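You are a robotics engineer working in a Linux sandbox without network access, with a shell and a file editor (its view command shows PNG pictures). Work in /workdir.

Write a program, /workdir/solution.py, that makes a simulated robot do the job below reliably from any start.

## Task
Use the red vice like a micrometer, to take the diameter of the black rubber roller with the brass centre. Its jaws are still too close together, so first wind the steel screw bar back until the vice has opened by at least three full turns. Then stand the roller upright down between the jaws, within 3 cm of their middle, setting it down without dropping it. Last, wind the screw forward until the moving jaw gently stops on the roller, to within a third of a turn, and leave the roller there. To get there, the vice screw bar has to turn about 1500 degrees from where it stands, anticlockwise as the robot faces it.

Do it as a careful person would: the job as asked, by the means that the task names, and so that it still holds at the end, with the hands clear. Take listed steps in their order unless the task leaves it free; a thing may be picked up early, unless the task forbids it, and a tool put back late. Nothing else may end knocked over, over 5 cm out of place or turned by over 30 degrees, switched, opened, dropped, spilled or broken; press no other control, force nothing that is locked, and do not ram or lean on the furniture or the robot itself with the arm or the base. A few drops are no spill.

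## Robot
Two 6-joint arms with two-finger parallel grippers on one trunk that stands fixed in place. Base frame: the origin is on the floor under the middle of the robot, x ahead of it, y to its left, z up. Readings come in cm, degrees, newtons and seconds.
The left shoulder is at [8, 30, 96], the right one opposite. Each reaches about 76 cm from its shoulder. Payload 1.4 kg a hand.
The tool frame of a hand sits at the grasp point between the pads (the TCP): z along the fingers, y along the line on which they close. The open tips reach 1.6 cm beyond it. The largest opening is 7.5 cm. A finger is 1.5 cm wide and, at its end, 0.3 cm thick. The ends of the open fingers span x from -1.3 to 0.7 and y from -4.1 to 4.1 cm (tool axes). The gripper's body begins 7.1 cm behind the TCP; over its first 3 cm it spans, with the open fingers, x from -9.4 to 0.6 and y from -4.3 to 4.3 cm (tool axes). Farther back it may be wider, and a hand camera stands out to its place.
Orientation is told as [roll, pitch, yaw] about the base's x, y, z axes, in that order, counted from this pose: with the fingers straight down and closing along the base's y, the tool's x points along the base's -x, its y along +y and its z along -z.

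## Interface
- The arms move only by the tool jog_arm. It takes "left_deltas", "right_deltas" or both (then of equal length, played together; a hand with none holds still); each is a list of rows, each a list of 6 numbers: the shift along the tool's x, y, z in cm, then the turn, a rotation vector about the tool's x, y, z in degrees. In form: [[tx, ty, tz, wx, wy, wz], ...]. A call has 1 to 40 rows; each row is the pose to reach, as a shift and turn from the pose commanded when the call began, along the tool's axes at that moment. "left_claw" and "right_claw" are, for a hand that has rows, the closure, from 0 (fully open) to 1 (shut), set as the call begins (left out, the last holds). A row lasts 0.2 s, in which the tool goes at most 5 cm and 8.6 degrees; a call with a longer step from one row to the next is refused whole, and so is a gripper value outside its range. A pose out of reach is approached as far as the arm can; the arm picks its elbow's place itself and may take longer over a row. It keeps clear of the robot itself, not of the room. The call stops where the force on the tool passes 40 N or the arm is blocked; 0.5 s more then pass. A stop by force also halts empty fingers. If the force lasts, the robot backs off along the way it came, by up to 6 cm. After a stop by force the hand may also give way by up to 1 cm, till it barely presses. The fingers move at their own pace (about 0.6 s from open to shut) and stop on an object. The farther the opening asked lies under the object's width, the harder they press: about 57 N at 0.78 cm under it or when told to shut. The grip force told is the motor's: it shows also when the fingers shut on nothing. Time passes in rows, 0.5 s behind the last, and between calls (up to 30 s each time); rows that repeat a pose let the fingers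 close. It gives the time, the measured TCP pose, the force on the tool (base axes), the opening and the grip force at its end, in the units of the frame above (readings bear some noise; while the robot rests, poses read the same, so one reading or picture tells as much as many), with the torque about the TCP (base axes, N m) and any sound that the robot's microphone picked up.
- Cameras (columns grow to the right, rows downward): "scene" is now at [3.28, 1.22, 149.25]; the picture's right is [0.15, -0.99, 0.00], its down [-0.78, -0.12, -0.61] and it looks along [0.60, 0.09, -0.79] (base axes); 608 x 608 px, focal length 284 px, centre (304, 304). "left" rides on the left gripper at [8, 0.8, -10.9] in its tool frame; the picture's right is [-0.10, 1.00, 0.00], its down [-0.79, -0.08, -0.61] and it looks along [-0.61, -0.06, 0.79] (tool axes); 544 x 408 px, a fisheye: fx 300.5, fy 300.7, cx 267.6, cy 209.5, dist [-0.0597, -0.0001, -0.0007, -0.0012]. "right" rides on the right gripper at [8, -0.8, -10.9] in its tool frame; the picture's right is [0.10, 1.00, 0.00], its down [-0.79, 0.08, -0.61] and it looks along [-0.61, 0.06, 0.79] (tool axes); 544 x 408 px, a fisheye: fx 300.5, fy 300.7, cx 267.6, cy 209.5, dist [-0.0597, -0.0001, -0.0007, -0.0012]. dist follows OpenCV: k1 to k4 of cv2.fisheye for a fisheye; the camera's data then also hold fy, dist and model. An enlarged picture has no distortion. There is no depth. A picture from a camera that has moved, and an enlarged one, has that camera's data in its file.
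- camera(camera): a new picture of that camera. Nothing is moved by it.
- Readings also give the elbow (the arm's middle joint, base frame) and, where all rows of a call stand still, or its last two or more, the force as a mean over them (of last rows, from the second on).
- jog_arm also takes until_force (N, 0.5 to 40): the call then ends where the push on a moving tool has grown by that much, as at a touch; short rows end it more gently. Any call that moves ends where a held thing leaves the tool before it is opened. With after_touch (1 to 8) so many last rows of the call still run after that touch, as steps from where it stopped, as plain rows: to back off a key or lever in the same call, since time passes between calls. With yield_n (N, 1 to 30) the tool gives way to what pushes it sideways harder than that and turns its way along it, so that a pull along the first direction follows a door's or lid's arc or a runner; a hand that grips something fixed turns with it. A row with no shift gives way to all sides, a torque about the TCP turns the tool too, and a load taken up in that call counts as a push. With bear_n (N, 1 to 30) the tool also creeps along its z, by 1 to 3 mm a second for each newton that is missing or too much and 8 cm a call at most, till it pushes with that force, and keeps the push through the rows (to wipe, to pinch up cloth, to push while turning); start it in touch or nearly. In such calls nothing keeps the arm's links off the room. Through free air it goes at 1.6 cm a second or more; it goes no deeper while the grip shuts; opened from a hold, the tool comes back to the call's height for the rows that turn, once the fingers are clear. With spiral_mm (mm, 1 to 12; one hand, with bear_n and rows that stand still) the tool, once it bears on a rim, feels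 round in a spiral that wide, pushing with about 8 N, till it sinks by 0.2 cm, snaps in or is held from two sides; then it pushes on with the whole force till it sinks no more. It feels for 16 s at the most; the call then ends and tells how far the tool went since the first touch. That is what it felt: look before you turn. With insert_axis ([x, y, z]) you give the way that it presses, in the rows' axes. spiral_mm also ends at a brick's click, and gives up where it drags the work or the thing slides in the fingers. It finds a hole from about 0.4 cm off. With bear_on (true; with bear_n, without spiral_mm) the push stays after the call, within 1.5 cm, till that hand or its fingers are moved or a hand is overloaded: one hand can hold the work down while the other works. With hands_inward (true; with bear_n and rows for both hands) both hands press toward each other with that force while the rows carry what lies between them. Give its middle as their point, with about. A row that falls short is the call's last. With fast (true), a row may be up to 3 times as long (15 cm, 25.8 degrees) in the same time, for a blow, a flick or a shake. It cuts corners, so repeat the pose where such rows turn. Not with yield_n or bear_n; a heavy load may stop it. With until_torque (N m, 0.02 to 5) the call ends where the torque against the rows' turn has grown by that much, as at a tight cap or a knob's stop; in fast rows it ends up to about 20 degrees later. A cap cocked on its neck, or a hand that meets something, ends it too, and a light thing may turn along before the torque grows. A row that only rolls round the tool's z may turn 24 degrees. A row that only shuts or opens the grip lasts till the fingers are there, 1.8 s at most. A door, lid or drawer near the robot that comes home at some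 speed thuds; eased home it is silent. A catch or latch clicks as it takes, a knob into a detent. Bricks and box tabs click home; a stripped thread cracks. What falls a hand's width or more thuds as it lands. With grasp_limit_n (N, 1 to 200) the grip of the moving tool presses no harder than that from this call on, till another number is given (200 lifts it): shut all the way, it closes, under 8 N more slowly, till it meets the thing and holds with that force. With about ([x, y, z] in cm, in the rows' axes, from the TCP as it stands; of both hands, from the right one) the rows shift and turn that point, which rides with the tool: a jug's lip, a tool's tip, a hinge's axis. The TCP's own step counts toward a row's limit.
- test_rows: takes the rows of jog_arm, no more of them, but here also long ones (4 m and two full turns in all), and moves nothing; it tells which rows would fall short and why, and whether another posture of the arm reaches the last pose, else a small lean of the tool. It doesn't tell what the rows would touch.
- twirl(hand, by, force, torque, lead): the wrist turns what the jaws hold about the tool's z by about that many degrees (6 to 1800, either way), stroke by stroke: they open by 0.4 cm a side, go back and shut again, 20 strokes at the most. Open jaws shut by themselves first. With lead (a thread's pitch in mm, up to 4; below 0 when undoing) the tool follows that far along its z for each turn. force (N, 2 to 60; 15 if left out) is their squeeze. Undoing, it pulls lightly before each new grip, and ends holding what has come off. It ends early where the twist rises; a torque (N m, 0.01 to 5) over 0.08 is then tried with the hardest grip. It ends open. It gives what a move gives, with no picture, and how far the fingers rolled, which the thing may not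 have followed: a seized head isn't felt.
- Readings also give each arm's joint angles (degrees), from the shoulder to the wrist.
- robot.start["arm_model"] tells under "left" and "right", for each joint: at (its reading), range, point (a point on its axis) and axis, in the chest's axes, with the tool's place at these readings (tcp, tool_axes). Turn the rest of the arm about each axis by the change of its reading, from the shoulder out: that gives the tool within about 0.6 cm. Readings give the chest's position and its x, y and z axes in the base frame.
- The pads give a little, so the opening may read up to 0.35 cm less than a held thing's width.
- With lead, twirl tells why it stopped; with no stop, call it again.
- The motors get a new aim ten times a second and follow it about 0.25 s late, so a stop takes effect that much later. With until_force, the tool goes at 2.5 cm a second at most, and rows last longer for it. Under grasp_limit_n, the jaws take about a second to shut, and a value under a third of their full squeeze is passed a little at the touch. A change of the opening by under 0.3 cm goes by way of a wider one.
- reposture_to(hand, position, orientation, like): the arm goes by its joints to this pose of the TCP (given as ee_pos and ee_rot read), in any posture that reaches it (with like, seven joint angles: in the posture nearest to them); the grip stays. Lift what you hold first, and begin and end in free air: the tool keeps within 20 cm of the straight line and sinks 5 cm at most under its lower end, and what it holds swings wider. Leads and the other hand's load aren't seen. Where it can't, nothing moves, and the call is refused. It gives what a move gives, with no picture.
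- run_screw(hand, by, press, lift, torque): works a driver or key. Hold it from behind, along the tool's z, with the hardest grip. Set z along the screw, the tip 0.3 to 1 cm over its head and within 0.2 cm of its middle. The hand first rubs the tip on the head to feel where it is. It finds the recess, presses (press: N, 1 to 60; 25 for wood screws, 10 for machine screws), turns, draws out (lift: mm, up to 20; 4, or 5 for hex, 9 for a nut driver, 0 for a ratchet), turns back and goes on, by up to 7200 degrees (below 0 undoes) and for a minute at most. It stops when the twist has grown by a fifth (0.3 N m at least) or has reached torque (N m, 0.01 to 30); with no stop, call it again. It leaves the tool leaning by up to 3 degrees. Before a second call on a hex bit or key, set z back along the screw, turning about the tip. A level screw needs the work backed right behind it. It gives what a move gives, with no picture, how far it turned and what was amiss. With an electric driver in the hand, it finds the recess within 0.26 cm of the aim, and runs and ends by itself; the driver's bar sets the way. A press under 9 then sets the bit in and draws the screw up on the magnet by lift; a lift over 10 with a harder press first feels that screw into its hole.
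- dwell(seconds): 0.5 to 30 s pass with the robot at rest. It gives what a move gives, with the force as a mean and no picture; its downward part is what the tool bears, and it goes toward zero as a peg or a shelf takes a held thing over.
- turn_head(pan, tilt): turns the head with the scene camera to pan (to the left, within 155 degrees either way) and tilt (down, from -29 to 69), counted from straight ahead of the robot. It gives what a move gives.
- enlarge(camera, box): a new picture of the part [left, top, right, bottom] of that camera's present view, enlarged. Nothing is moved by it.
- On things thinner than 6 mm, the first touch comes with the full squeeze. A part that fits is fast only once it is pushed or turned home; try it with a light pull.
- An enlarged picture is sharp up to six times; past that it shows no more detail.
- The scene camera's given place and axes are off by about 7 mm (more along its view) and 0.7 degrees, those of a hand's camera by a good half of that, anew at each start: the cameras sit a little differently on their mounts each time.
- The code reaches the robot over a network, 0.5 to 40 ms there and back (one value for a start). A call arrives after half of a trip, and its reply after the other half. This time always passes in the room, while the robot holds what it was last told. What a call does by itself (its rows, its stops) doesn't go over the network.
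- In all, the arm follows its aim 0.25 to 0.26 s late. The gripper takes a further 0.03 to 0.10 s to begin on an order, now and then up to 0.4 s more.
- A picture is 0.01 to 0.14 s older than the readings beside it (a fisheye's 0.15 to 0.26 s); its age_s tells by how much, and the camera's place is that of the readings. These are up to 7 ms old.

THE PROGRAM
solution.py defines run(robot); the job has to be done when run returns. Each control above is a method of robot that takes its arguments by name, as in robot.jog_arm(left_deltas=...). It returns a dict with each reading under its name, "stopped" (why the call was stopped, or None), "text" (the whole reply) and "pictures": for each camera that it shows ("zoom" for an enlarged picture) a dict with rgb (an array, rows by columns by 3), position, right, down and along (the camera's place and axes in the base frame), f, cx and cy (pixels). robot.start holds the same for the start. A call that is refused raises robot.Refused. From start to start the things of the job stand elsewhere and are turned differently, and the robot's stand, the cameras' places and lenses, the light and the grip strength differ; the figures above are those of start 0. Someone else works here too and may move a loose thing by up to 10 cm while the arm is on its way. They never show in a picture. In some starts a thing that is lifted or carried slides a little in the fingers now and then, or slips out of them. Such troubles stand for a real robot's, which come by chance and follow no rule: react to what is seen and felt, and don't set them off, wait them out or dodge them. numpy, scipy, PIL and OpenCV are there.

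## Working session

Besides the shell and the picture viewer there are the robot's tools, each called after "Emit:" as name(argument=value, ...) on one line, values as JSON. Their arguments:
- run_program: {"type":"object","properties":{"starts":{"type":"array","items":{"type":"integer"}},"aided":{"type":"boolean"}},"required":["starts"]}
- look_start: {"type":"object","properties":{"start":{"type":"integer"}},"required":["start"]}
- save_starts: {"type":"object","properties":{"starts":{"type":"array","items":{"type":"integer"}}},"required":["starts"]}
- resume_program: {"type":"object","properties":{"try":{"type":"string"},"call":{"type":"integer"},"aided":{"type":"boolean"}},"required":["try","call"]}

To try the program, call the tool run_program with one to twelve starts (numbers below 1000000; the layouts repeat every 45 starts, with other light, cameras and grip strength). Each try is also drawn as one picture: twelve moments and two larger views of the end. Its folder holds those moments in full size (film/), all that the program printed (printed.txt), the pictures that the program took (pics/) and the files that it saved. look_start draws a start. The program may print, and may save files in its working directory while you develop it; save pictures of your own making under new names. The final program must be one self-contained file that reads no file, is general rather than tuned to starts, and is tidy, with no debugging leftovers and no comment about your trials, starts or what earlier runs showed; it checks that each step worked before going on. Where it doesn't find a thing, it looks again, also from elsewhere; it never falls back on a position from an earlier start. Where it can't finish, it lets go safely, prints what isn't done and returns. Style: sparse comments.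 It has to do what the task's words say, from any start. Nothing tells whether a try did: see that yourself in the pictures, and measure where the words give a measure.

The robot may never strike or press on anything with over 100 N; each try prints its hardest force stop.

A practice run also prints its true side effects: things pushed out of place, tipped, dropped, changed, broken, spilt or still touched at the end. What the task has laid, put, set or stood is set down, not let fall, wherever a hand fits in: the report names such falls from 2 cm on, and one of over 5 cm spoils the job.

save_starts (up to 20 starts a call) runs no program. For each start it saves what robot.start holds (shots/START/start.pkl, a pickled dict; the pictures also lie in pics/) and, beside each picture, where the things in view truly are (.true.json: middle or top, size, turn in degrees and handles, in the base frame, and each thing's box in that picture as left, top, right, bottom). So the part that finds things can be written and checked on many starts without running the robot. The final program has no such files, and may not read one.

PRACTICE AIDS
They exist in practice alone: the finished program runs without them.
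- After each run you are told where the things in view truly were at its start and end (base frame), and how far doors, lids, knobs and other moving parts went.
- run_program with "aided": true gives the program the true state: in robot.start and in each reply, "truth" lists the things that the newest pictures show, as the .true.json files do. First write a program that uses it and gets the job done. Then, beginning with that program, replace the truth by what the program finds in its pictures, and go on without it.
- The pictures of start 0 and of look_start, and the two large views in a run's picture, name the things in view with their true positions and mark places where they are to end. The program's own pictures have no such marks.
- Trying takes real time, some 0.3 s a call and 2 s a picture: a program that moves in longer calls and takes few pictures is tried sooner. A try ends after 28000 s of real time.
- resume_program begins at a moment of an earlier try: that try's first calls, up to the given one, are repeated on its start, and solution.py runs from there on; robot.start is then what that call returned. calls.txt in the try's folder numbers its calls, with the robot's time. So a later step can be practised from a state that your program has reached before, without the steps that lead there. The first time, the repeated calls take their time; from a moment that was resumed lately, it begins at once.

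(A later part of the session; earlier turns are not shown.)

Emit:
run_program(starts=[51,55,59,62,70,82,49,74,66,69,89,53], aided=true)

```text
start 51: the program ran to its end; ended at 521 s after 439 calls; force stops 0; side effects: none; picture: runs/014_start51/film.png
truly, at the start (base frame, cm): vice screw bar middle [39.7, -24.0, 89.6], turned to 2880.0 degrees (shut 0.0, open 200.0); bumper roller middle [77.8, -20.3, 88.9], turned -161.0 degrees; vice jaw middle [47.2, -24.0, 92.0], slid to 4.8 (shut 0.0, open 8.0); belt pulley middle [61.0, 58.8, 86.3], turned -93.0 degrees; drive shaft middle [74.1, 14.9, 86.2], turned -89.0 degrees; runout gauge zero button middle [80.4, 38.7, 95.0], slid to -0.0 (shut 0.0, open 0.4); drive shaft middle [82.2, 15.1, 86.2], turned -86.0 degrees
truly, at the end (base frame, cm): vice screw bar middle [39.5, -24.0, 89.6], turned to 3005.1 degrees (shut 0.0, open 200.0); bumper roller middle [49.2, -24.0, 95.1], turned -146.0 degrees; vice jaw middle [46.9, -24.0, 92.0], slid to 5.01 (shut 0.0, open 8.0)
truly, parts that move: vice screw bar turns from 0 (shut) to 200 (open) degrees: 2880 at the start, 2880 to 4321.6 on the way, 3005.1 at the end; vice jaw slides from 0 (shut) to 80 (open) mm: 48 at the start, 48 to 72 on the way, 50.1 at the end; runout gauge zero button slides from 0 (shut) to 4 (open) mm: -0 at the start, -0 to -0 on the way, -0 at the end; demagnetiser hold button slides from 0 (shut) to 4 (open) mm: -0 at the start, -0 to -0 on the way, -0 at the end; air press left button slides from 0 (shut) to 4 (open) mm: -0 at the start, -0 to -0 on the way, -0 at the end
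The roller's diameter is 5.2 cm.

start 55: the program ran to its end; ended at 538 s after 444 calls; force stops 0; side effects: none; picture: runs/014_start55/film.png
truly, at the start (base frame, cm): vice screw bar middle [55.6, -6.6, 89.6], turned to 2880.0 degrees (shut 0.0, open 200.0); bumper roller middle [70.2, 17.5, 88.9], turned -154.0 degrees; vice jaw middle [60.9, -1.3, 92.0], slid to 4.8 (shut 0.0, open 8.0); drive shaft middle [46.7, 34.1, 86.2], turned -44.0 degrees; drive shaft middle [52.3, 40.0, 86.2], turned -41.0 degrees; demagnetiser hold button middle [68.2, 47.0, 89.3], slid to -0.0 (shut 0.0, open 0.4)
truly, at the end (base frame, cm): vice screw bar middle [55.5, -6.7, 89.6], turned to 3006.3 degrees (shut 0.0, open 200.0); bumper roller middle [62.3, 0.3, 95.1], turned -169.0 degrees; vice jaw middle [60.8, -1.5, 92.0], slid to 5.01 (shut 0.0, open 8.0); drive shaft middle [46.7, 34.1, 86.2], turned -44.0 degrees; drive shaft middle [52.3, 40.0, 86.2], turned -41.0 degrees
truly, parts that move: vice screw bar turns from 0 (shut) to 200 (open) degrees: 2880 at the start, 2880 to 4323.6 on the way, 3006.3 at the end; vice jaw slides from 0 (shut) to 80 (open) mm: 48 at the start, 48 to 72.1 on the way, 50.1 at the end; demagnetiser hold button slides from 0 (shut) to 4 (open) mm: -0 at the start, -0 to -0 on the way, -0 at the end; runout gauge zero button slides from 0 (shut) to 4 (open) mm: -0 at the start, -0 to -0 on the way, -0 at the end; air press left button slides from 0 (shut) to 4 (open) mm: -0 at the start, -0 to -0 on the way, -0 at the end; runout gauge power switch turns from 0 (shut) to 90 (open) degrees: 90 at the start, 90 to 90 on the way, 90 at the end
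The roller's diameter is 5.2 cm.

start 59: the program ran to its end; ended at 540 s after 443 calls; force stops 0; side effects: none; picture: runs/014_start59/film.png
truly, at the start (base frame, cm): vice screw bar middle [50.0, 0.9, 89.6], turned to 2880.0 degrees (shut 0.0, open 200.0); bumper roller middle [70.4, -16.8, 88.9], turned -138.0 degrees; vice jaw middle [55.3, -4.4, 92.0], slid to 4.8 (shut 0.0, open 8.0); bushed bracket middle [31.3, -45.0, 86.7], turned -131.0 degrees; pressed-in bush middle [31.1, -45.3, 87.7], slid to 0.0 (shut 0.0, open 1.0); air press left button middle [48.2, -48.2, 88.6], slid to -0.0 (shut 0.0, open 0.4); bushed bracket middle [20.0, -56.3, 86.7], turned -129.0 degrees; pressed-in bush middle [19.8, -56.6, 87.7], slid to 0.0 (shut 0.0, open 1.0); air press pressure dial middle [26.9, -67.9, 89.1], turned to 0.0 degrees (shut 0.0, open 120.0)
truly, at the end (base frame, cm): vice screw bar middle [49.8, 1.1, 89.6], turned to 3005.2 degrees (shut 0.0, open 200.0); bumper roller middle [56.8, -5.7, 95.1], turned -169.0 degrees; vice jaw middle [55.1, -4.2, 92.0], slid to 5.01 (shut 0.0, open 8.0); pressed-in bush middle [19.8, -56.6, 87.7], slid to 0.0 (shut 0.0, open 1.0); pressed-in bush middle [31.1, -45.3, 87.7], slid to 0.0 (shut 0.0, open 1.0); bushed bracket middle [20.0, -56.3, 86.7], turned -129.0 degrees; bushed bracket middle [31.3, -45.0, 86.7], turned -131.0 degrees; air press pressure dial middle [26.9, -67.9, 89.1], turned to 0.0 degrees (shut 0.0, open 120.0); pressed-in bearing middle [9.2, -68.6, 87.6], slid to 0.0 (shut 0.0, open 0.8); idler pulley middle [9.2, -68.6, 86.3], turned -135.0 degrees; air press left button middle [48.2, -48.2, 88.6], slid to -0.0 (shut 0.0, open 0.4); air press right button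 middle [19.9, -76.5, 88.6], slid to -0.0 (shut 0.0, open 0.4); air press ram middle [43.1, -71.4, 106.9], slid to -0.0 (shut 0.0, open 8.7)
truly, parts that move: vice screw bar turns from 0 (shut) to 200 (open) degrees: 2880 at the start, 2880 to 4324.6 on the way, 3005.2 at the end; vice jaw slides from 0 (shut) to 80 (open) mm: 48 at the start, 48 to 72.1 on the way, 50.1 at the end; pressed-in bush slides from 0 (shut) to 10 (open) mm: 0 at the start, 0 to 0 on the way, 0 at the end; air press left button slides from 0 (shut) to 4 (open) mm: -0 at the start, -0 to -0 on the way, -0 at the end; air press pressure dial turns from 0 (shut) to 120 (open) degrees: 0 at the start, 0 to 0 on the way, 0 at the end; air press ram slides from 0 (shut) to 87 (open) mm: -0 at the start, -0 to -0 on the way, -0 at the end; pressed-in bearing slides from 0 (shut) to 8 (open) mm: 0 at the start, 0 to 0 on the way, 0 at the end; air press right button slides from 0 (shut) to 4 (open) mm: -0 at the start, -0 to -0 on the way, -0 at the end
The roller's diameter is 5.2 cm.

start 62: the program ran to its end; ended at 547 s after 461 calls; force stops 0; side effects: none; picture: runs/014_start62/film.png
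truly, at the start (base frame, cm): vice screw bar middle [39.7, -24.0, 89.6], turned to 2880.0 degrees (shut 0.0, open 200.0); bumper roller middle [77.4, -16.7, 88.9], turned 20.0 degrees; vice jaw middle [47.2, -24.0, 92.0], slid to 4.8 (shut 0.0, open 8.0); drive shaft middle [66.3, 14.9, 86.2], turned -89.0 degrees; belt pulley middle [61.0, 58.8, 86.3], turned -93.0 degrees; drive shaft middle [74.5, 15.1, 86.2], turned -86.0 degrees; runout gauge zero button middle [80.4, 38.7, 95.0], slid to -0.0 (shut 0.0, open 0.4)
truly, at the end (base frame, cm): vice screw bar middle [39.5, -24.0, 89.6], turned to 3005.9 degrees (shut 0.0, open 200.0); bumper roller middle [49.2, -24.0, 95.1], turned 34.0 degrees; vice jaw middle [46.9, -24.0, 92.0], slid to 5.01 (shut 0.0, open 8.0)
truly, parts that move: vice screw bar turns from 0 (shut) to 200 (open) degrees: 2880 at the start, 2880 to 4320.5 on the way, 3005.9 at the end; vice jaw slides from 0 (shut) to 80 (open) mm: 48 at the start, 48 to 72 on the way, 50.1 at the end; runout gauge zero button slides from 0 (shut) to 4 (open) mm: -0 at the start, -0 to -0 on the way, -0 at the end; demagnetiser hold button slides from 0 (shut) to 4 (open) mm: -0 at the start, -0 to -0 on the way, -0 at the end; air press left button slides from 0 (shut) to 4 (open) mm: -0 at the start, -0 to -0 on the way, -0 at the end
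The roller's diameter is 5.2 cm.

start 70: the program ran to its end; ended at 540 s after 442 calls; force stops 0; side effects: none; picture: runs/014_start70/film.png
truly, at the start (base frame, cm): vice screw bar middle [55.6, -6.6, 89.6], turned to 2880.0 degrees (shut 0.0, open 200.0); bumper roller middle [78.5, 25.0, 88.9], turned 37.0 degrees; vice jaw middle [60.9, -1.3, 92.0], slid to 4.8 (shut 0.0, open 8.0); drive shaft middle [49.1, 41.9, 86.2], turned -44.0 degrees; drive shaft middle [54.7, 47.7, 86.2], turned -41.0 degrees; demagnetiser hold button middle [68.2, 47.0, 89.3], slid to -0.0 (shut 0.0, open 0.4)
truly, at the end (base frame, cm): vice screw bar middle [55.5, -6.7, 89.6], turned to 3007.2 degrees (shut 0.0, open 200.0); bumper roller middle [62.3, 0.2, 95.1], turned 56.0 degrees; vice jaw middle [60.8, -1.5, 92.0], slid to 5.01 (shut 0.0, open 8.0); drive shaft middle [49.1, 41.9, 86.2], turned -44.0 degrees; drive shaft middle [54.7, 47.7, 86.2], turned -41.0 degrees
truly, parts that move: vice screw bar turns from 0 (shut) to 200 (open) degrees: 2880 at the start, 2880 to 4323.7 on the way, 3007.2 at the end; vice jaw slides from 0 (shut) to 80 (open) mm: 48 at the start, 48 to 72.1 on the way, 50.1 at the end; demagnetiser hold button slides from 0 (shut) to 4 (open) mm: -0 at the start, -0 to -0 on the way, -0 at the end; runout gauge zero button slides from 0 (shut) to 4 (open) mm: -0 at the start, -0 to -0 on the way, -0 at the end; runout gauge power switch turns from 0 (shut) to 90 (open) degrees: 90 at the start, 90 to 90 on the way, 90 at the end; air press left button slides from 0 (shut) to 4 (open) mm: -0 at the start, -0 to -0 on the way, -0 at the end; pressed-in bush slides from 0 (shut) to 10 (open) mm: 0 at the start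, 0 to 0 on the way, 0 at the end
The roller's diameter is 5.2 cm.

start 82: the program ran to its end; ended at 580 s after 453 calls; force stops 0; side effects: none; picture: runs/014_start82/film.png
truly, at the start (base frame, cm): vice screw bar middle [55.6, 7.6, 89.6], turned to 2880.0 degrees (shut 0.0, open 200.0); bumper roller middle [71.6, 33.0, 88.9], turned -67.0 degrees; vice jaw middle [60.9, 12.8, 92.0], slid to 4.8 (shut 0.0, open 8.0); drive shaft middle [47.0, 47.9, 86.2], turned -44.0 degrees; drive shaft middle [52.6, 53.7, 86.2], turned -41.0 degrees; demagnetiser hold button middle [68.2, 61.1, 89.3], slid to -0.0 (shut 0.0, open 0.4)
truly, at the end (base frame, cm): vice screw bar middle [55.5, 7.4, 89.6], turned to 3012.0 degrees (shut 0.0, open 200.0); bumper roller middle [62.4, 14.2, 95.1], turned -56.0 degrees; vice jaw middle [60.8, 12.7, 92.0], slid to 5.02 (shut 0.0, open 8.0); drive shaft middle [47.0, 47.9, 86.2], turned -44.0 degrees; drive shaft middle [52.6, 53.7, 86.2], turned -41.0 degrees; runout gauge zero button middle [40.1, 80.7, 95.0], slid to -0.0 (shut 0.0, open 0.4)
truly, parts that move: vice screw bar turns from 0 (shut) to 200 (open) degrees: 2880 at the start, 2880 to 4331.5 on the way, 3012 at the end; vice jaw slides from 0 (shut) to 80 (open) mm: 48 at the start, 48 to 72.2 on the way, 50.2 at the end; demagnetiser hold button slides from 0 (shut) to 4 (open) mm: -0 at the start, -0 to -0 on the way, -0 at the end; runout gauge zero button slides from 0 (shut) to 4 (open) mm: -0 at the start, -0 to -0 on the way, -0 at the end; runout gauge power switch turns from 0 (shut) to 90 (open) degrees: 90 at the start, 90 to 90 on the way, 90 at the end; air press left button slides from 0 (shut) to 4 (open) mm: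 -0 at the start, -0 to -0 on the way, -0 at the end; pressed-in bush slides from 0 (shut) to 10 (open) mm: 0 at the start, 0 to 0 on the way, 0 at the end
The roller's diameter is 5.2 cm.

start 49: the program ran to its end; ended at 547 s after 446 calls; force stops 0; side effects: none; picture: runs/014_start49/film.png
truly, at the start (base frame, cm): vice screw bar middle [41.5, 14.6, 89.6], turned to 2880.0 degrees (shut 0.0, open 200.0); bumper roller middle [61.1, 38.2, 88.9], turned 115.0 degrees; vice jaw middle [46.8, 19.9, 92.0], slid to 4.8 (shut 0.0, open 8.0); drive shaft middle [34.8, 62.9, 86.2], turned -44.0 degrees; drive shaft middle [40.4, 68.8, 86.2], turned -41.0 degrees
truly, at the end (base frame, cm): vice screw bar middle [41.3, 14.5, 89.6], turned to 3005.2 degrees (shut 0.0, open 200.0); bumper roller middle [48.1, 21.5, 95.1], turned 146.0 degrees; vice jaw middle [46.6, 19.8, 92.0], slid to 5.01 (shut 0.0, open 8.0); drive shaft middle [34.8, 62.9, 86.2], turned -44.0 degrees; drive shaft middle [40.4, 68.8, 86.2], turned -41.0 degrees; demagnetiser hold button middle [54.0, 68.2, 89.3], slid to -0.0 (shut 0.0, open 0.4)
truly, parts that move: vice screw bar turns from 0 (shut) to 200 (open) degrees: 2880 at the start, 2880 to 4326.9 on the way, 3005.2 at the end; vice jaw slides from 0 (shut) to 80 (open) mm: 48 at the start, 48 to 72.1 on the way, 50.1 at the end; runout gauge zero button slides from 0 (shut) to 4 (open) mm: -0 at the start, -0 to -0 on the way, -0 at the end; demagnetiser hold button slides from 0 (shut) to 4 (open) mm: -0 at the start, -0 to -0 on the way, -0 at the end; air press left button slides from 0 (shut) to 4 (open) mm: -0 at the start, -0 to -0 on the way, -0 at the end; pressed-in bush slides from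 0 (shut) to 10 (open) mm: 0 at the start, 0 to 0 on the way, 0 at the end
The roller's diameter is 5.2 cm.

start 74: the program ran to its end; ended at 609 s after 473 calls; force stops 0; side effects: none; picture: runs/014_start74/film.png
truly, at the start (base frame, cm): vice screw bar middle [48.6, 0.5, 89.6], turned to 2880.0 degrees (shut 0.0, open 200.0); bumper roller middle [62.9, 24.5, 88.9], turned 119.0 degrees; vice jaw middle [53.9, 5.8, 92.0], slid to 4.8 (shut 0.0, open 8.0); drive shaft middle [35.5, 45.3, 86.2], turned -44.0 degrees; drive shaft middle [41.1, 51.1, 86.2], turned -41.0 degrees; demagnetiser hold button middle [61.1, 54.0, 89.3], slid to -0.0 (shut 0.0, open 0.4); runout gauge zero button middle [33.0, 73.6, 95.0], slid to -0.0 (shut 0.0, open 0.4)
truly, at the end (base frame, cm): vice screw bar middle [48.4, 0.3, 89.6], turned to 3009.1 degrees (shut 0.0, open 200.0); bumper roller middle [55.2, 7.3, 95.1], turned 124.0 degrees; vice jaw middle [53.7, 5.6, 92.0], slid to 5.02 (shut 0.0, open 8.0); drive shaft middle [35.5, 45.3, 86.2], turned -44.0 degrees; drive shaft middle [41.1, 51.1, 86.2], turned -41.0 degrees; demagnetiser hold button middle [61.1, 54.0, 89.3], slid to -0.0 (shut 0.0, open 0.4)
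truly, parts that move: vice screw bar turns from 0 (shut) to 200 (open) degrees: 2880 at the start, 2880 to 4333 on the way, 3009.1 at the end; vice jaw slides from 0 (shut) to 80 (open) mm: 48 at the start, 48 to 72.2 on the way, 50.2 at the end; demagnetiser hold button slides from 0 (shut) to 4 (open) mm: -0 at the start, -0 to -0 on the way, -0 at the end; runout gauge zero button slides from 0 (shut) to 4 (open) mm: -0 at the start, -0 to -0 on the way, -0 at the end; runout gauge power switch turns from 0 (shut) to 90 (open) degrees: 90 at the start, 90 to 90 on the way, 90 at the end; air press left button slides from 0 (shut) to 4 (open) mm: -0 at the start, -0 to -0 on the way, -0 at the end; pressed-in bush slides from 0 (shut) to 10 (open) mm: 0 at the start, 0 to 0 on the way, 0 at the end
The roller's diameter is 5.2 cm.

start 66: the program ran to its end; ended at 554 s after 447 calls; force stops 0; side effects: none; picture: runs/014_start66/film.png
truly, at the start (base frame, cm): vice screw bar middle [50.0, 0.9, 89.6], turned to 2880.0 degrees (shut 0.0, open 200.0); bumper roller middle [76.7, -19.6, 88.9], turned -116.0 degrees; vice jaw middle [55.3, -4.4, 92.0], slid to 4.8 (shut 0.0, open 8.0); bushed bracket middle [31.3, -45.0, 86.7], turned -131.0 degrees; pressed-in bush middle [31.1, -45.3, 87.7], slid to 0.0 (shut 0.0, open 1.0); air press left button middle [48.2, -48.2, 88.6], slid to -0.0 (shut 0.0, open 0.4); bushed bracket middle [20.0, -56.3, 86.7], turned -129.0 degrees; pressed-in bush middle [19.8, -56.6, 87.7], slid to 0.0 (shut 0.0, open 1.0); air press pressure dial middle [26.9, -67.9, 89.1], turned to 0.0 degrees (shut 0.0, open 120.0)
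truly, at the end (base frame, cm): vice screw bar middle [49.8, 1.1, 89.6], turned to 3004.8 degrees (shut 0.0, open 200.0); bumper roller middle [56.7, -5.8, 95.1], turned -169.0 degrees; vice jaw middle [55.1, -4.2, 92.0], slid to 5.01 (shut 0.0, open 8.0); pressed-in bush middle [19.8, -56.6, 87.7], slid to 0.0 (shut 0.0, open 1.0); bushed bracket middle [20.0, -56.3, 86.7], turned -129.0 degrees; pressed-in bush middle [31.1, -45.3, 87.7], slid to 0.0 (shut 0.0, open 1.0); bushed bracket middle [31.3, -45.0, 86.7], turned -131.0 degrees; air press pressure dial middle [26.9, -67.9, 89.1], turned to 0.0 degrees (shut 0.0, open 120.0); pressed-in bearing middle [9.2, -68.6, 87.6], slid to 0.0 (shut 0.0, open 0.8); idler pulley middle [9.2, -68.6, 86.3], turned -135.0 degrees; air press right button middle [19.9, -76.5, 88.6], slid to -0.0 (shut 0.0, open 0.4); air press ram middle [43.1, -71.4, 106.9], slid to -0.0 (shut 0.0, open 8.7); air press left button middle [48.2, -48.2, 88.6], slid to -0.0 (shut 0.0, open 0.4)
truly, parts that move: vice screw bar turns from 0 (shut) to 200 (open) degrees: 2880 at the start, 2880 to 4323.5 on the way, 3004.8 at the end; vice jaw slides from 0 (shut) to 80 (open) mm: 48 at the start, 48 to 72.1 on the way, 50.1 at the end; pressed-in bush slides from 0 (shut) to 10 (open) mm: 0 at the start, 0 to 0 on the way, 0 at the end; air press left button slides from 0 (shut) to 4 (open) mm: -0 at the start, -0 to -0 on the way, -0 at the end; air press pressure dial turns from 0 (shut) to 120 (open) degrees: 0 at the start, 0 to 0 on the way, 0 at the end; air press ram slides from 0 (shut) to 87 (open) mm: -0 at the start, -0 to -0 on the way, -0 at the end; pressed-in bearing slides from 0 (shut) to 8 (open) mm: 0 at the start, 0 to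 0 on the way, 0 at the end; air press right button slides from 0 (shut) to 4 (open) mm: -0 at the start, -0 to -0 on the way, -0 at the end
The roller's diameter is 5.2 cm.

start 69: the program ran to its end; ended at 566 s after 473 calls; force stops 0; side effects: none; picture: runs/014_start69/film.png
truly, at the start (base frame, cm): vice screw bar middle [39.7, -29.0, 89.6], turned to 2880.0 degrees (shut 0.0, open 200.0); bumper roller middle [70.1, -27.2, 88.9], turned 87.0 degrees; vice jaw middle [47.2, -29.0, 92.0], slid to 4.8 (shut 0.0, open 8.0); belt pulley middle [61.0, 53.8, 86.3], turned -93.0 degrees; drive shaft middle [65.8, 9.9, 86.2], turned -89.0 degrees; drive shaft middle [73.9, 10.1, 86.2], turned -86.0 degrees; bushed bracket middle [59.0, -74.7, 86.7], turned -86.0 degrees; runout gauge zero button middle [80.4, 33.7, 95.0], slid to -0.0 (shut 0.0, open 0.4); belt pulley middle [60.8, 65.9, 86.3], turned -87.0 degrees; pressed-in bush middle [59.0, -75.0, 87.7], slid to 0.0 (shut 0.0, open 1.0)
truly, at the end (base frame, cm): vice screw bar middle [39.5, -29.0, 89.6], turned to 3010.8 degrees (shut 0.0, open 200.0); bumper roller middle [49.3, -28.9, 95.1], turned 131.0 degrees; vice jaw middle [46.9, -29.0, 92.0], slid to 5.02 (shut 0.0, open 8.0)
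truly, parts that move: vice screw bar turns from 0 (shut) to 200 (open) degrees: 2880 at the start, 2880 to 4322.7 on the way, 3010.8 at the end; vice jaw slides from 0 (shut) to 80 (open) mm: 48 at the start, 48 to 72 on the way, 50.2 at the end; runout gauge zero button slides from 0 (shut) to 4 (open) mm: -0 at the start, -0 to -0 on the way, -0 at the end; pressed-in bush slides from 0 (shut) to 10 (open) mm: 0 at the start, 0 to 0 on the way, 0 at the end; runout gauge power switch turns from 0 (shut) to 90 (open) degrees: 90 at the start, 90 to 90 on the way, 90 at the end; demagnetiser hold button slides from 0 (shut) to 4 (open) mm: -0 at the start, -0 to -0 on the way, -0 at the end; air press left button slides from 0 (shut) to 4 (open) mm: -0 at the start, -0 to -0 on the way, -0 at the end
The roller's diameter is 5.2 cm.

start 89: the program ran to its end; ended at 537 s after 431 calls; force stops 0; side effects: none; picture: runs/014_start89/film.png
truly, at the start (base frame, cm): vice screw bar middle [55.6, 0.5, 89.6], turned to 2880.0 degrees (shut 0.0, open 200.0); bumper roller middle [74.1, 24.3, 88.9], turned -28.0 degrees; vice jaw middle [60.9, 5.8, 92.0], slid to 4.8 (shut 0.0, open 8.0); drive shaft middle [51.1, 50.9, 86.2], turned -44.0 degrees; drive shaft middle [56.6, 56.8, 86.2], turned -41.0 degrees; demagnetiser hold button middle [68.2, 54.0, 89.3], slid to -0.0 (shut 0.0, open 0.4); runout gauge zero button middle [40.1, 73.6, 95.0], slid to -0.0 (shut 0.0, open 0.4)
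truly, at the end (base frame, cm): vice screw bar middle [55.5, 0.3, 89.6], turned to 3014.7 degrees (shut 0.0, open 200.0); bumper roller middle [62.3, 7.3, 95.1], turned -3.0 degrees; vice jaw middle [60.8, 5.6, 92.0], slid to 5.02 (shut 0.0, open 8.0); runout gauge zero button middle [40.1, 73.6, 95.0], slid to -0.0 (shut 0.0, open 0.4); drive shaft middle [51.1, 50.9, 86.2], turned -44.0 degrees; drive shaft middle [56.6, 56.8, 86.2], turned -41.0 degrees
truly, parts that move: vice screw bar turns from 0 (shut) to 200 (open) degrees: 2880 at the start, 2880 to 4323.1 on the way, 3014.7 at the end; vice jaw slides from 0 (shut) to 80 (open) mm: 48 at the start, 48 to 72.1 on the way, 50.2 at the end; demagnetiser hold button slides from 0 (shut) to 4 (open) mm: -0 at the start, -0 to -0 on the way, -0 at the end; runout gauge zero button slides from 0 (shut) to 4 (open) mm: -0 at the start, -0 to -0 on the way, -0 at the end; runout gauge power switch turns from 0 (shut) to 90 (open) degrees: 90 at the start, 90 to 90 on the way, 90 at the end; air press left button slides from 0 (shut) to 4 (open) mm: -0 at the start, -0 to -0 on the way, -0 at the end; pressed-in bush slides from 0 (shut) to 10 (open) mm: 0 at the start, 0 to 0 on the way, 0 at the end
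The roller's diameter is 5.2 cm.

start 53: the program ran to its end; ended at 533 s after 449 calls; force stops 0; side effects: none; picture: runs/014_start53/film.png
truly, at the start (base frame, cm): vice screw bar middle [48.6, 0.5, 89.6], turned to 2880.0 degrees (shut 0.0, open 200.0); bumper roller middle [68.3, 31.3, 88.9], turned 34.0 degrees; vice jaw middle [53.9, 5.8, 92.0], slid to 4.8 (shut 0.0, open 8.0); drive shaft middle [41.8, 48.7, 86.2], turned -44.0 degrees; drive shaft middle [47.4, 54.6, 86.2], turned -41.0 degrees; demagnetiser hold button middle [61.1, 54.0, 89.3], slid to -0.0 (shut 0.0, open 0.4); runout gauge zero button middle [33.0, 73.6, 95.0], slid to -0.0 (shut 0.0, open 0.4)
truly, at the end (base frame, cm): vice screw bar middle [48.4, 0.3, 89.6], turned to 3007.5 degrees (shut 0.0, open 200.0); bumper roller middle [55.1, 7.4, 95.1], turned 56.0 degrees; vice jaw middle [53.7, 5.6, 92.0], slid to 5.01 (shut 0.0, open 8.0); drive shaft middle [41.8, 48.7, 86.2], turned -44.0 degrees; drive shaft middle [47.4, 54.6, 86.2], turned -41.0 degrees; demagnetiser hold button middle [61.1, 54.0, 89.3], slid to -0.0 (shut 0.0, open 0.4)
truly, parts that move: vice screw bar turns from 0 (shut) to 200 (open) degrees: 2880 at the start, 2880 to 4322.5 on the way, 3007.5 at the end; vice jaw slides from 0 (shut) to 80 (open) mm: 48 at the start, 48 to 72 on the way, 50.1 at the end; demagnetiser hold button slides from 0 (shut) to 4 (open) mm: -0 at the start, -0 to -0 on the way, -0 at the end; runout gauge zero button slides from 0 (shut) to 4 (open) mm: -0 at the start, -0 to -0 on the way, -0 at the end; runout gauge power switch turns from 0 (shut) to 90 (open) degrees: 90 at the start, 90 to 90 on the way, 90 at the end; air press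 left button slides from 0 (shut) to 4 (open) mm: -0 at the start, -0 to -0 on the way, -0 at the end; pressed-in bush slides from 0 (shut) to 10 (open) mm: 0 at the start, 0 to 0 on the way, 0 at the end
The roller's diameter is 5.2 cm.
```

```bash
cd /workdir; for d in runs/014_*; do echo == $d; grep "TROUBLE\|STOPPED\|NOTE\|sight False\|^move\|^gripped\|^open\|^roller \|read_screw" $d/log.txt | cut -c1-130; done
```

```text
== runs/014_start49
read_screw 4309 4327 16.0 true 4326.9
roller [18.02  2.75 -4.63] [-0.23 -0.17 -0.  ] [18.16  2.76 -4.6 ] tilt 0
move 2 left [52.5  2.2  0. ] -41.279541816716005 -12.015777653252883
gripped 5.12 [ 3.42 -0.03  4.51] [18.16  2.76 -4.5 ] tilt 0
open [-4.11  0.14  1.6 ] tilt 0
roller [-4.07  0.19  1.59] [-0.41  0.15  0.  ] [-4.11  0.14  1.6 ] tilt 0
read_screw 2900 2908 12.2 true 2907.8
read_screw 2999 3005 9.5 true 3005.2
roller [-2.77  0.23  1.6 ] [-0.02  0.01  0.  ] [-2.84  0.14  1.6 ] tilt 0
== runs/014_start51
read_screw 4311 4321 9.5 true 4321.6
roller [25.59  3.73 -4.63] [-0.06 -0.19  0.  ] [25.75  3.7  -4.6 ] tilt 0
move 47 right [22.5  1.1  1. ] -12.158122214891737 8.247216601831784
gripped 4.89 [ 5.27 -0.09  4.57] [25.85  3.7  -4.5 ] tilt 0
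open [-3.65 -0.1   1.6 ] tilt 0
roller [-3.61 -0.09  1.58] [-0.51  0.17  0.  ] [-3.65 -0.1   1.6 ] tilt 0
read_screw 2900 2908 8.3 true 2907.8
read_screw 3000 3005 7.0 true 3005.1
roller [-2.71  0.01  1.59] [-0.09  0.01  0.  ] [-2.85  0.    1.6 ] tilt 0
== runs/014_start53
read_screw 4311 4323 10.3 true 4322.5
roller [23.19  7.77 -4.63] [-0.16 -0.22  0.  ] [23.4   7.85 -4.6 ] tilt 0
move 11 left [40.   1.6  0. ] -38.68024629742028 -20.640158493376546
gripped 5.11 [ 4.74 -0.07  3.98] [23.4   7.85 -4.5 ] tilt 0
open [-3.89  0.35  1.6 ] tilt 0
roller [-3.85  0.35  1.58] [-0.42  0.23 -0.  ] [-3.89  0.35  1.6 ] tilt 0
read_screw 2895 2909 4.9 true 2908.9
sight False 0.49 97 gap 5.08 5.05 [ 1.26  0.16 -0.08] [ 0.05  1.51 -0.33] [0.14 0.07 0.03 0.09]
read_screw 2997 3008 4.5 true 3007.5
roller [-2.77  0.34  1.6 ] [-0.2   0.13 -0.  ] [-2.83  0.28  1.6 ] tilt 0
== runs/014_start55
read_screw 4319 4323 8.8 true 4323.6
roller [14.88  6.66 -4.63] [-0.2  -0.12  0.  ] [14.92  6.72 -4.6 ] tilt 0
move 42 left [30.   0.7  0. ] -26.73929194714981 -38.98480111790404
gripped 5.04 [6.22 0.02 3.56] [14.92  6.72 -4.5 ] tilt 0
open [-3.75  0.07  1.6 ] tilt 0
roller [-3.64  0.13  1.58] [-0.5   0.42 -0.  ] [-3.75  0.07  1.6 ] tilt 0
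read_screw 2907 2908 10.1 true 2907.3
read_screw 3003 3007 2.1 true 3006.3
roller [-2.76  0.21  1.58] [-0.21  0.16 -0.  ] [-2.83  0.14  1.6 ] tilt 0
== runs/014_start59
read_screw 4314 4324 5.2 true 4324.6
roller [14.52  1.89 -4.62] [ 0.27  0.15 -0.  ] [14.63  1.91 -4.6 ] tilt 0
move 54 right [35.   0.7  0. ] 51.52838869681244 16.473843396021607
gripped 5.05 [5.73 0.06 3.97] [14.7   1.84 -4.5 ] tilt 1
open [-3.97  0.14  1.6 ] tilt 0
roller [-3.87  0.11  1.58] [0.36 0.29 0.  ] [-3.97  0.14  1.6 ] tilt 0
read_screw 2910 2907 3.1 true 2908.5
read_screw 3002 3005 4.6 true 3005.2
roller [-2.75  0.06  1.58] [ 0.31  0.2  -0.  ] [-2.83  0.14  1.6 ] tilt 0
== runs/014_start62
read_screw 4319 4321 5.4 true 4320.5
roller [25.22  7.28 -4.63] [-0.11 -0.21 -0.  ] [25.35  7.3  -4.6 ] tilt 0
move 36 right [22.5  1.1  0.5] 0.6574012350553797 8.228820065029574
gripped 5.11 [5.09 0.1  3.34] [25.25  7.2  -4.5 ] tilt 0
open [-3.65  0.    1.6 ] tilt 0
roller [-3.11 -0.12  1.58] [-0.23  0.05 -0.  ] [-3.65  0.    1.6 ] tilt 0
read_screw 2911 2909 9.4 true 2908.9
read_screw 3012 3006 10.6 true 3005.9
roller [-2.82  0.01  1.59] [-0.27  0.1   0.  ] [-2.85  0.    1.6 ] tilt 0
== runs/014_start66
read_screw 4318 4324 4.4 true 4323.5
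roller [20.9   4.37 -4.62] [ 0.15 -0.06 -0.  ] [21.07  4.38 -4.6 ] tilt 0
move 21 right [25.   1.1  0.5] 69.2385448316649 17.30976774825585
gripped 5.05 [ 5.39 -0.01  4.23] [21.07  4.38 -4.5 ] tilt 0
open [-3.75 -0.07  1.6 ] tilt 0
roller [-3.72 -0.07  1.58] [ 0.43  0.29 -0.  ] [-3.75 -0.07  1.6 ] tilt 0
read_screw 2907 2908 2.4 true 2908.6
read_screw 3011 3004 3.5 true 3004.8
roller [-2.77 -0.02  1.58] [0.25 0.15 0.  ] [-2.83  0.    1.6 ] tilt 0
== runs/014_start69
read_screw 4312 4323 4.5 true 4322.7
roller [17.93  1.79 -4.63] [-0.3  -0.11  0.  ] [18.05  1.8  -4.6 ] tilt 0
move 7 right [32.5  1.6  0. ] -42.43010384693483 1.449609863639036
gripped 5.09 [ 5.41 -0.01  3.35] [17.95  1.9  -4.5 ] tilt 0
open [-3.55  0.1   1.6 ] tilt 0
roller [-3.11 -0.03  1.59] [-0.11  0.03 -0.  ] [-3.55  0.1   1.6 ] tilt 0
NOTE call 256 right hand out of reach, approached as far as the arm can row 3 (row 3: joint 3 at its end (1 is at the shoulder); s
NOTE call 259 right hand out of reach, approached as far as the arm can row 1 (row 1: joint 3 at its end (1 is at the shoulder); s
NOTE call 260 right hand out of reach, approached as far as the arm can row 1 (row 1: joint 3 at its end (1 is at the shoulder); s
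NOTE call 261 right hand out of reach, approached as far as the arm can row 1 (row 1: joint 3 at its end (1 is at the shoulder); s
NOTE call 264 right hand out of reach, approached as far as the arm can row 1 (row 1: joint 3 at its end (1 is at the shoulder); s
NOTE call 265 right hand out of reach, approached as far as the arm can row 1 (row 1: joint 3 at its end (1 is at the shoulder); s
NOTE call 266 right hand out of reach, approached as far as the arm can row 1 (row 1: joint 3 at its end (1 is at the shoulder); s
NOTE call 269 right hand out of reach, approached as far as the arm can row 1 (row 1: joint 3 at its end (1 is at the shoulder); s
NOTE call 289 right hand out of reach, approached as far as the arm can row 2 (row 2: joint 3 at its end (1 is at the shoulder); s
NOTE call 292 right hand out of reach, approached as far as the arm can row 1 (row 1: joint 3 at its end (1 is at the shoulder); s
NOTE call 295 right hand out of reach, approached as far as the arm can row 1 (row 1: joint 3 at its end (1 is at the shoulder); s
NOTE call 315 right hand out of reach, approached as far as the arm can row 3 (row 3: joint 3 at its end (1 is at the shoulder); s
NOTE call 318 right hand out of reach, approached as far as the arm can row 1 (row 1: joint 3 at its end (1 is at the shoulder); s
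NOTE call 338 right hand out of reach, approached as far as the arm can row 3 (row 3: joint 3 at its end (1 is at the shoulder); s
NOTE call 355 right hand out of reach, approached as far as the arm can row 3 (row 3: joint 3 at its end (1 is at the shoulder); s
NOTE call 358 right hand out of reach, approached as far as the arm can row 1 (row 1: joint 3 at its end (1 is at the shoulder); s
NOTE call 359 right hand out of reach, approached as far as the arm can row 1 (row 1: joint 3 at its end (1 is at the shoulder); s
NOTE call 360 right hand out of reach, approached as far as the arm can row 1 (row 1: joint 3 at its end (1 is at the shoulder); s
NOTE call 398 right hand out of reach, approached as far as the arm can row 4 (row 4: joint 3 at its end (1 is at the shoulder); s
read_screw 3016 3014 14.0 true 3013.9
TROUBLE the jaw met nothing [-2.75  0.1   1.7 ] tilt 0
read_screw 2965 2961 5.5 true 2961.4
read_screw 3012 3011 10.3 true 3010.8
roller [-2.76  0.17  1.58] [-0.21  0.08 -0.  ] [-2.75  0.1   1.6 ] tilt 0
== runs/014_start70
read_screw 4318 4324 6.3 true 4323.7
roller [25.92  6.17 -4.62] [-0.17 -0.1   0.  ] [26.09  6.15 -4.6 ] tilt 0
move 25 left [22.5  1.1  0. ] -39.14071119376532 -23.911754875007176
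gripped 5.03 [5.42 0.16 4.  ] [26.02  6.08 -4.5 ] tilt 1
open [-3.54  0.14  1.6 ] tilt 0
roller [-3.36  0.21  1.58] [-0.53  0.36  0.  ] [-3.54  0.14  1.6 ] tilt 0
read_screw 2909 2908 7.8 true 2907.8
read_screw 2999 3008 2.9 true 3007.2
roller [-2.75  0.17  1.58] [-0.21  0.16  0.  ] [-2.9   0.07  1.6 ] tilt 0
== runs/014_start74
read_screw 4332 4333 15.7 true 4333.0
read_screw 4316 4319 10.5 true 4318.9
roller [14.69  6.77 -4.63] [-0.14 -0.24  0.  ] [14.78  6.86 -4.6 ] tilt 0
move 22 left [40.   1.1  0. ] -25.589202191570642 -20.619466345302655
gripped 5.05 [5.19 0.   4.23] [14.85  6.79 -4.5 ] tilt 0
open [-3.96  0.14  1.6 ] tilt 0
roller [-3.95  0.13  1.58] [-0.41  0.25 -0.  ] [-3.96  0.14  1.6 ] tilt 0
read_screw 2913 2909 7.2 true 2908.3
read_screw 3011 3009 7.0 true 3009.1
roller [-2.8   0.15  1.6 ] [-0.35  0.28  0.  ] [-2.82  0.14  1.6 ] tilt 0
== runs/014_start82
read_screw 4313 4330 8.9 true 4331.5
roller [16.75  6.68 -4.63] [-0.17 -0.19  0.  ] [16.88  6.72 -4.6 ] tilt 0
move 9 left [35.   2.2  0. ] -17.777219120803117 -11.642182070481837
gripped 5.05 [ 4.43 -0.03  3.19] [16.81  6.79 -4.5 ] tilt 0
open [-4.12  0.    1.6 ] tilt 0
roller [-4.02 -0.02  1.58] [-0.44  0.28  0.  ] [-4.12  0.    1.6 ] tilt 0
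read_screw 2896 2910 8.1 true 2910.3
read_screw 2997 3012 4.3 true 3012.0
roller [-2.82  0.01  1.59] [-0.29  0.15  0.  ] [-2.92 -0.07  1.6 ] tilt 0
== runs/014_start89
read_screw 4312 4323 11.0 true 4323.1
roller [17.44  3.78 -4.63] [-0.2  -0.16  0.  ] [17.53  3.82 -4.6 ] tilt 0
move 21 left [27.5  1.1  0. ] -51.393639549043115 -24.17868141138537
gripped 5.15 [5.49 0.06 2.93] [17.53  3.82 -4.5 ] tilt 0
open [-3.82  0.14  1.6 ] tilt 0
roller [-3.77  0.2   1.59] [-0.24  0.17 -0.  ] [-3.82  0.14  1.6 ] tilt 0
read_screw 2952 2963 3.4 true 2962.5
read_screw 3006 3015 2.4 true 3014.7
roller [-2.73  0.21  1.58] [-0.29  0.19  0.  ] [-2.83  0.14  1.6 ] tilt 0
```

```bash
cd /workdir; ls; cat mk.sh; wc -l src/*; cat src/a_head.py
```

```text
__pycache__
dv.py
dv2.py
kin.py
lib0.py
m1.py
m2.py
m3.py
m4.py
m5.py
mk.sh
pics
runs
sheet.py
shots
solution.py
src
start0
t1.py
t10.py
t11.py
t12.py
t13.py
t14.py
t15.py
t16.py
t17.py
t18.py
t19.py
t2.py
t20.py
t3.py
t4.py
t5.py
t6.py
t7.py
t8.py
t9.py
tab.py
v
vfit.py
cd /workdir; cat src/a_head.py src/b_vision.py src/c_arm.py src/d_*.py src/e_job.py src/x_dev.py "$@" > solution.py; python -m py_compile solution.py
  199 src/a_head.py
  328 src/b_vision.py
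  221 src/c_arm.py
  101 src/d_crank.py
   48 src/d_grasp.py
  342 src/e_job.py
   36 src/x_dev.py
 1275 total
"""Gauge the rubber roller in the red vice: wind open, stand the roller in, wind gently shut.

Lengths are in cm, angles in degrees. The vice's frame has its origin on the screw's axis in the
face of the fixed jaw, x along the screw away from the bar, and z up.
"""
import itertools
from collections import namedtuple

import cv2
import numpy as np
from scipy.ndimage import map_coordinates, minimum_filter
from scipy.spatial.transform import Rotation

X, Y, Z = np.eye(3)
FINGERS_DOWN = np.diag([-1.0, 1.0, -1.0])

PITCH = 0.6
SHUT_GAP = 0.2
BENCH = -4.6
SLIDE_TOP = 1.6
JAW_TOP = 7.6
BAR_OUT = 7.35
BAR_REACH = 8.2
ROLLER_RADIUS = 2.6
ROLLER_HEIGHT = 7.8
FULL_OPENING = 7.5
CARRY_HEIGHT = 16.5
FORBIDDEN = 1e4


class Trouble(Exception):
    """A step that cannot be finished."""


# ---------------------------------------------------------------- geometry

def turned(R, vectors):
    return np.einsum("...ij,...j->...i", R, vectors)


class Pose(namedtuple("Pose", "p R")):
    """A place and its axes, or an array of them."""

    def place(self, points):
        return turned(self.R, points) + self.p

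    def local(self, points):
        return (np.asarray(points, float) - self.p) @ self.R

    def shifted(self, by):
        return Pose(self.p + by, self.R)

    def carry(self, inner):
        return Pose(self.place(inner.p), self.R @ inner.R)

    def inverse(self):
        return Pose(-self.p @ self.R, self.R.T)


def rotation(vector):
    return Rotation.from_rotvec(np.array(vector, float), degrees=True).as_matrix()


def turn_vector(matrix):
    return Rotation.from_matrix(matrix).as_rotvec(degrees=True)


def attitude(yaw, dip, roll=0.0):
    """Tool axes for fingers that point along yaw, dip below the level."""
    about = np.multiply.outer
    return rotation(about(yaw, Z)) @ rotation(about(dip - 90, Y)) @ FINGERS_DOWN @ rotation(about(roll, Z))


def unit(v):
    return v / (np.linalg.norm(v, axis=-1, keepdims=True) + 1e-12)


def bearing(v):
    return float(np.degrees(np.arctan2(v[1], v[0])))


def angle_between(a, b):
    return float(np.degrees(np.arccos(np.clip(unit(a) @ unit(b), -1, 1))))


def wrap(angle, period=360.0):
    return (angle + period / 2) % period - period / 2


def circle(radius, count):
    t = np.arange(count) * 2 * np.pi / count
    return radius * np.stack([np.cos(t), np.sin(t)], 1)


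def line(start, end, step=3.0, turn=6.0):
    """Poses after start up to end, no farther apart than step and turn."""
    spin = turn_vector(start.R.T @ end.R)
    n = int(np.ceil(max(np.linalg.norm(end.p - start.p) / step, np.linalg.norm(spin) / turn, 1)))
    return [Pose(start.p + (end.p - start.p) * k / n, start.R @ rotation(spin * k / n))
            for k in range(1, n + 1)]


class Prism:
    """A convex profile drawn out along one axis."""

    def __init__(self, profile, axis, low, high, red=False, moves=False):
        profile = np.array(profile, float)
        self.red, self.moves = red, moves
        self.corners = V = np.vstack([np.insert(profile, axis, end, axis=1) for end in (low, high)])
        n = len(profile)
        normals = unit(np.vstack([np.cross(np.roll(V[:n], -1, 0) - V[:n], V[n] - V[0]),
                                  V[0] - V[n], V[n] - V[0]]))
        on_face = np.vstack([V[:n], V[0], V[n]])
        self.normals = normals * np.sign(((on_face - V.mean(0)) * normals).sum(1))[:, None]
        self.levels = (self.normals * on_face).sum(1)
        self.edges = [(V[a], V[b]) for i in range(n)
                      for a, b in ((i, (i + 1) % n), (n + i, n + (i + 1) % n), (i, n + i))]

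    def distance(self, points, gap=0.0):
        return ((points + X * gap * self.moves) @ self.normals.T - self.levels).max(-1)

    def hit(self, origin, rays, gap):
        slope = rays @ self.normals.T
        slope[np.abs(slope) < 1e-9] = 1e-9
        t = (self.levels - self.normals @ (origin + X * gap * self.moves)) / slope
        enter = np.where(slope < 0, t, -np.inf).max(1)
        leave = np.where(slope > 0, t, np.inf).min(1)
        return np.where((enter < leave) & (enter > 0), enter, np.inf)


def block(x0, x1, y0, y1, z0, z1, **kind):
    return Prism([(x0, z0), (x1, z0), (x1, z1), (x0, z1)], 1, y0, y1, **kind)


def room(spheres, pose, things, gap=0.0):
    """The least distance between the things and balls that are carried at the pose."""
    centres = pose.p[..., None, :] + spheres[:, :3] @ np.swapaxes(pose.R, -1, -2)
    return np.min([(thing.distance(centres, gap) - spheres[:, 3]).min(-1) for thing in things], 0)


def shortage(have, wanted, least):
    """A cost that grows as a margin shrinks from what is wanted, and forbids one under the least."""
    return 30 * (np.maximum(wanted - have, 0) / (wanted - least)) ** 2 + FORBIDDEN * (have < least)


def along_edges(edges, spacing):
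    points, tangents = [], []
    for a, b in edges:
        n = max(1, int(np.linalg.norm(b - a) / spacing))
        points.append(a + np.outer((np.arange(n) + 0.5) / n, b - a))
        tangents.append(np.tile(unit(b - a), (n, 1)))
    return np.vstack(points), np.vstack(tangents)


def rounded_foot():
    centres = [(10.03, 6.6), (0.91, 6.6), (0.91, -6.6), (10.03, -6.6)]
    arc = circle(1.76, 12)
    return [np.add(c, arc[(3 * k + i) % 12]) for k, c in enumerate(centres) for i in range(4)]


# Back to front, then the slide.
VICE = [
    Prism(rounded_foot(), 2, BENCH, -3.42, red=True),
    block(0.97, 11.12, -3.89, 3.89, -3.42, 2.0, red=True),
    Prism([(0.97, 2.0), (4.13, 2.0), (3.62, JAW_TOP), (0.97, JAW_TOP)], 1, -3.89, 3.89, red=True),
    block(0.9, 2.48, -7, 7, 4.95, JAW_TOP, red=True),
    block(0, 0.9, -7, 7, 5.3, JAW_TOP + 0.02),
    block(-0.73, 0, -7, 7, 5.3, JAW_TOP + 0.02, moves=True),
    block(-2.31, -0.73, -7, 7, 4.95, JAW_TOP, red=True, moves=True),
    Prism([(-5.44, -1.72), (-0.77, -1.72), (-0.77, JAW_TOP), (-3.02, JAW_TOP), (-5.44, 2.09)],
          1, -3.54, 3.54, red=True, moves=True),
    Prism(circle(1.45, 12), 0, -8.3, -5.44, moves=True),
    block(-0.77, 10.0, -2.14, 2.14, -1.9, SLIDE_TOP, moves=True),
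]
TABLE = block(-1.0, 90, -150, 150, BENCH - 4, BENCH)
CLUTTER = [block(-1.0, 90, 22, 150, BENCH, BENCH + 9), block(-1.0, 90, -150, -26, BENCH, BENCH + 9)]
BAR_SWEEP = Prism(circle(BAR_REACH, 16), 0, -BAR_OUT - 0.6, -BAR_OUT + 0.6, moves=True)
LEVEL_BAR = block(-BAR_OUT - 0.7, -BAR_OUT + 0.7, -BAR_REACH, BAR_REACH, -1.2, 1.2, moves=True)
ROBOT_PLATE = block(-8, 16.5, -43, 43, 80, 89.5)
ROLLER = np.vstack([np.insert(circle(ROLLER_RADIUS - chamfer, 28), 2, z, axis=1) for chamfer, z in
                    ((0.35, 0), (0, 0.35), (0, ROLLER_HEIGHT - 0.45), (0.35, ROLLER_HEIGHT - 0.1))])


def bar_direction(angle):
    """In the vice's frame; the angle grows anticlockwise as one faces the screw."""
    return np.array([0.0, -np.cos(np.radians(angle)), np.sin(np.radians(angle))])


def bar_bearing(point):
    return float(np.degrees(np.arctan2(point[2], -point[1])))


def gap_at(screw):
    """The gap between the jaws; the screw's angle counts from the shut vice, where the bar lies level."""
    return SHUT_GAP + screw * PITCH / 360


def screw_at(gap):
    return (gap - SHUT_GAP) * 360 / PITCH
```

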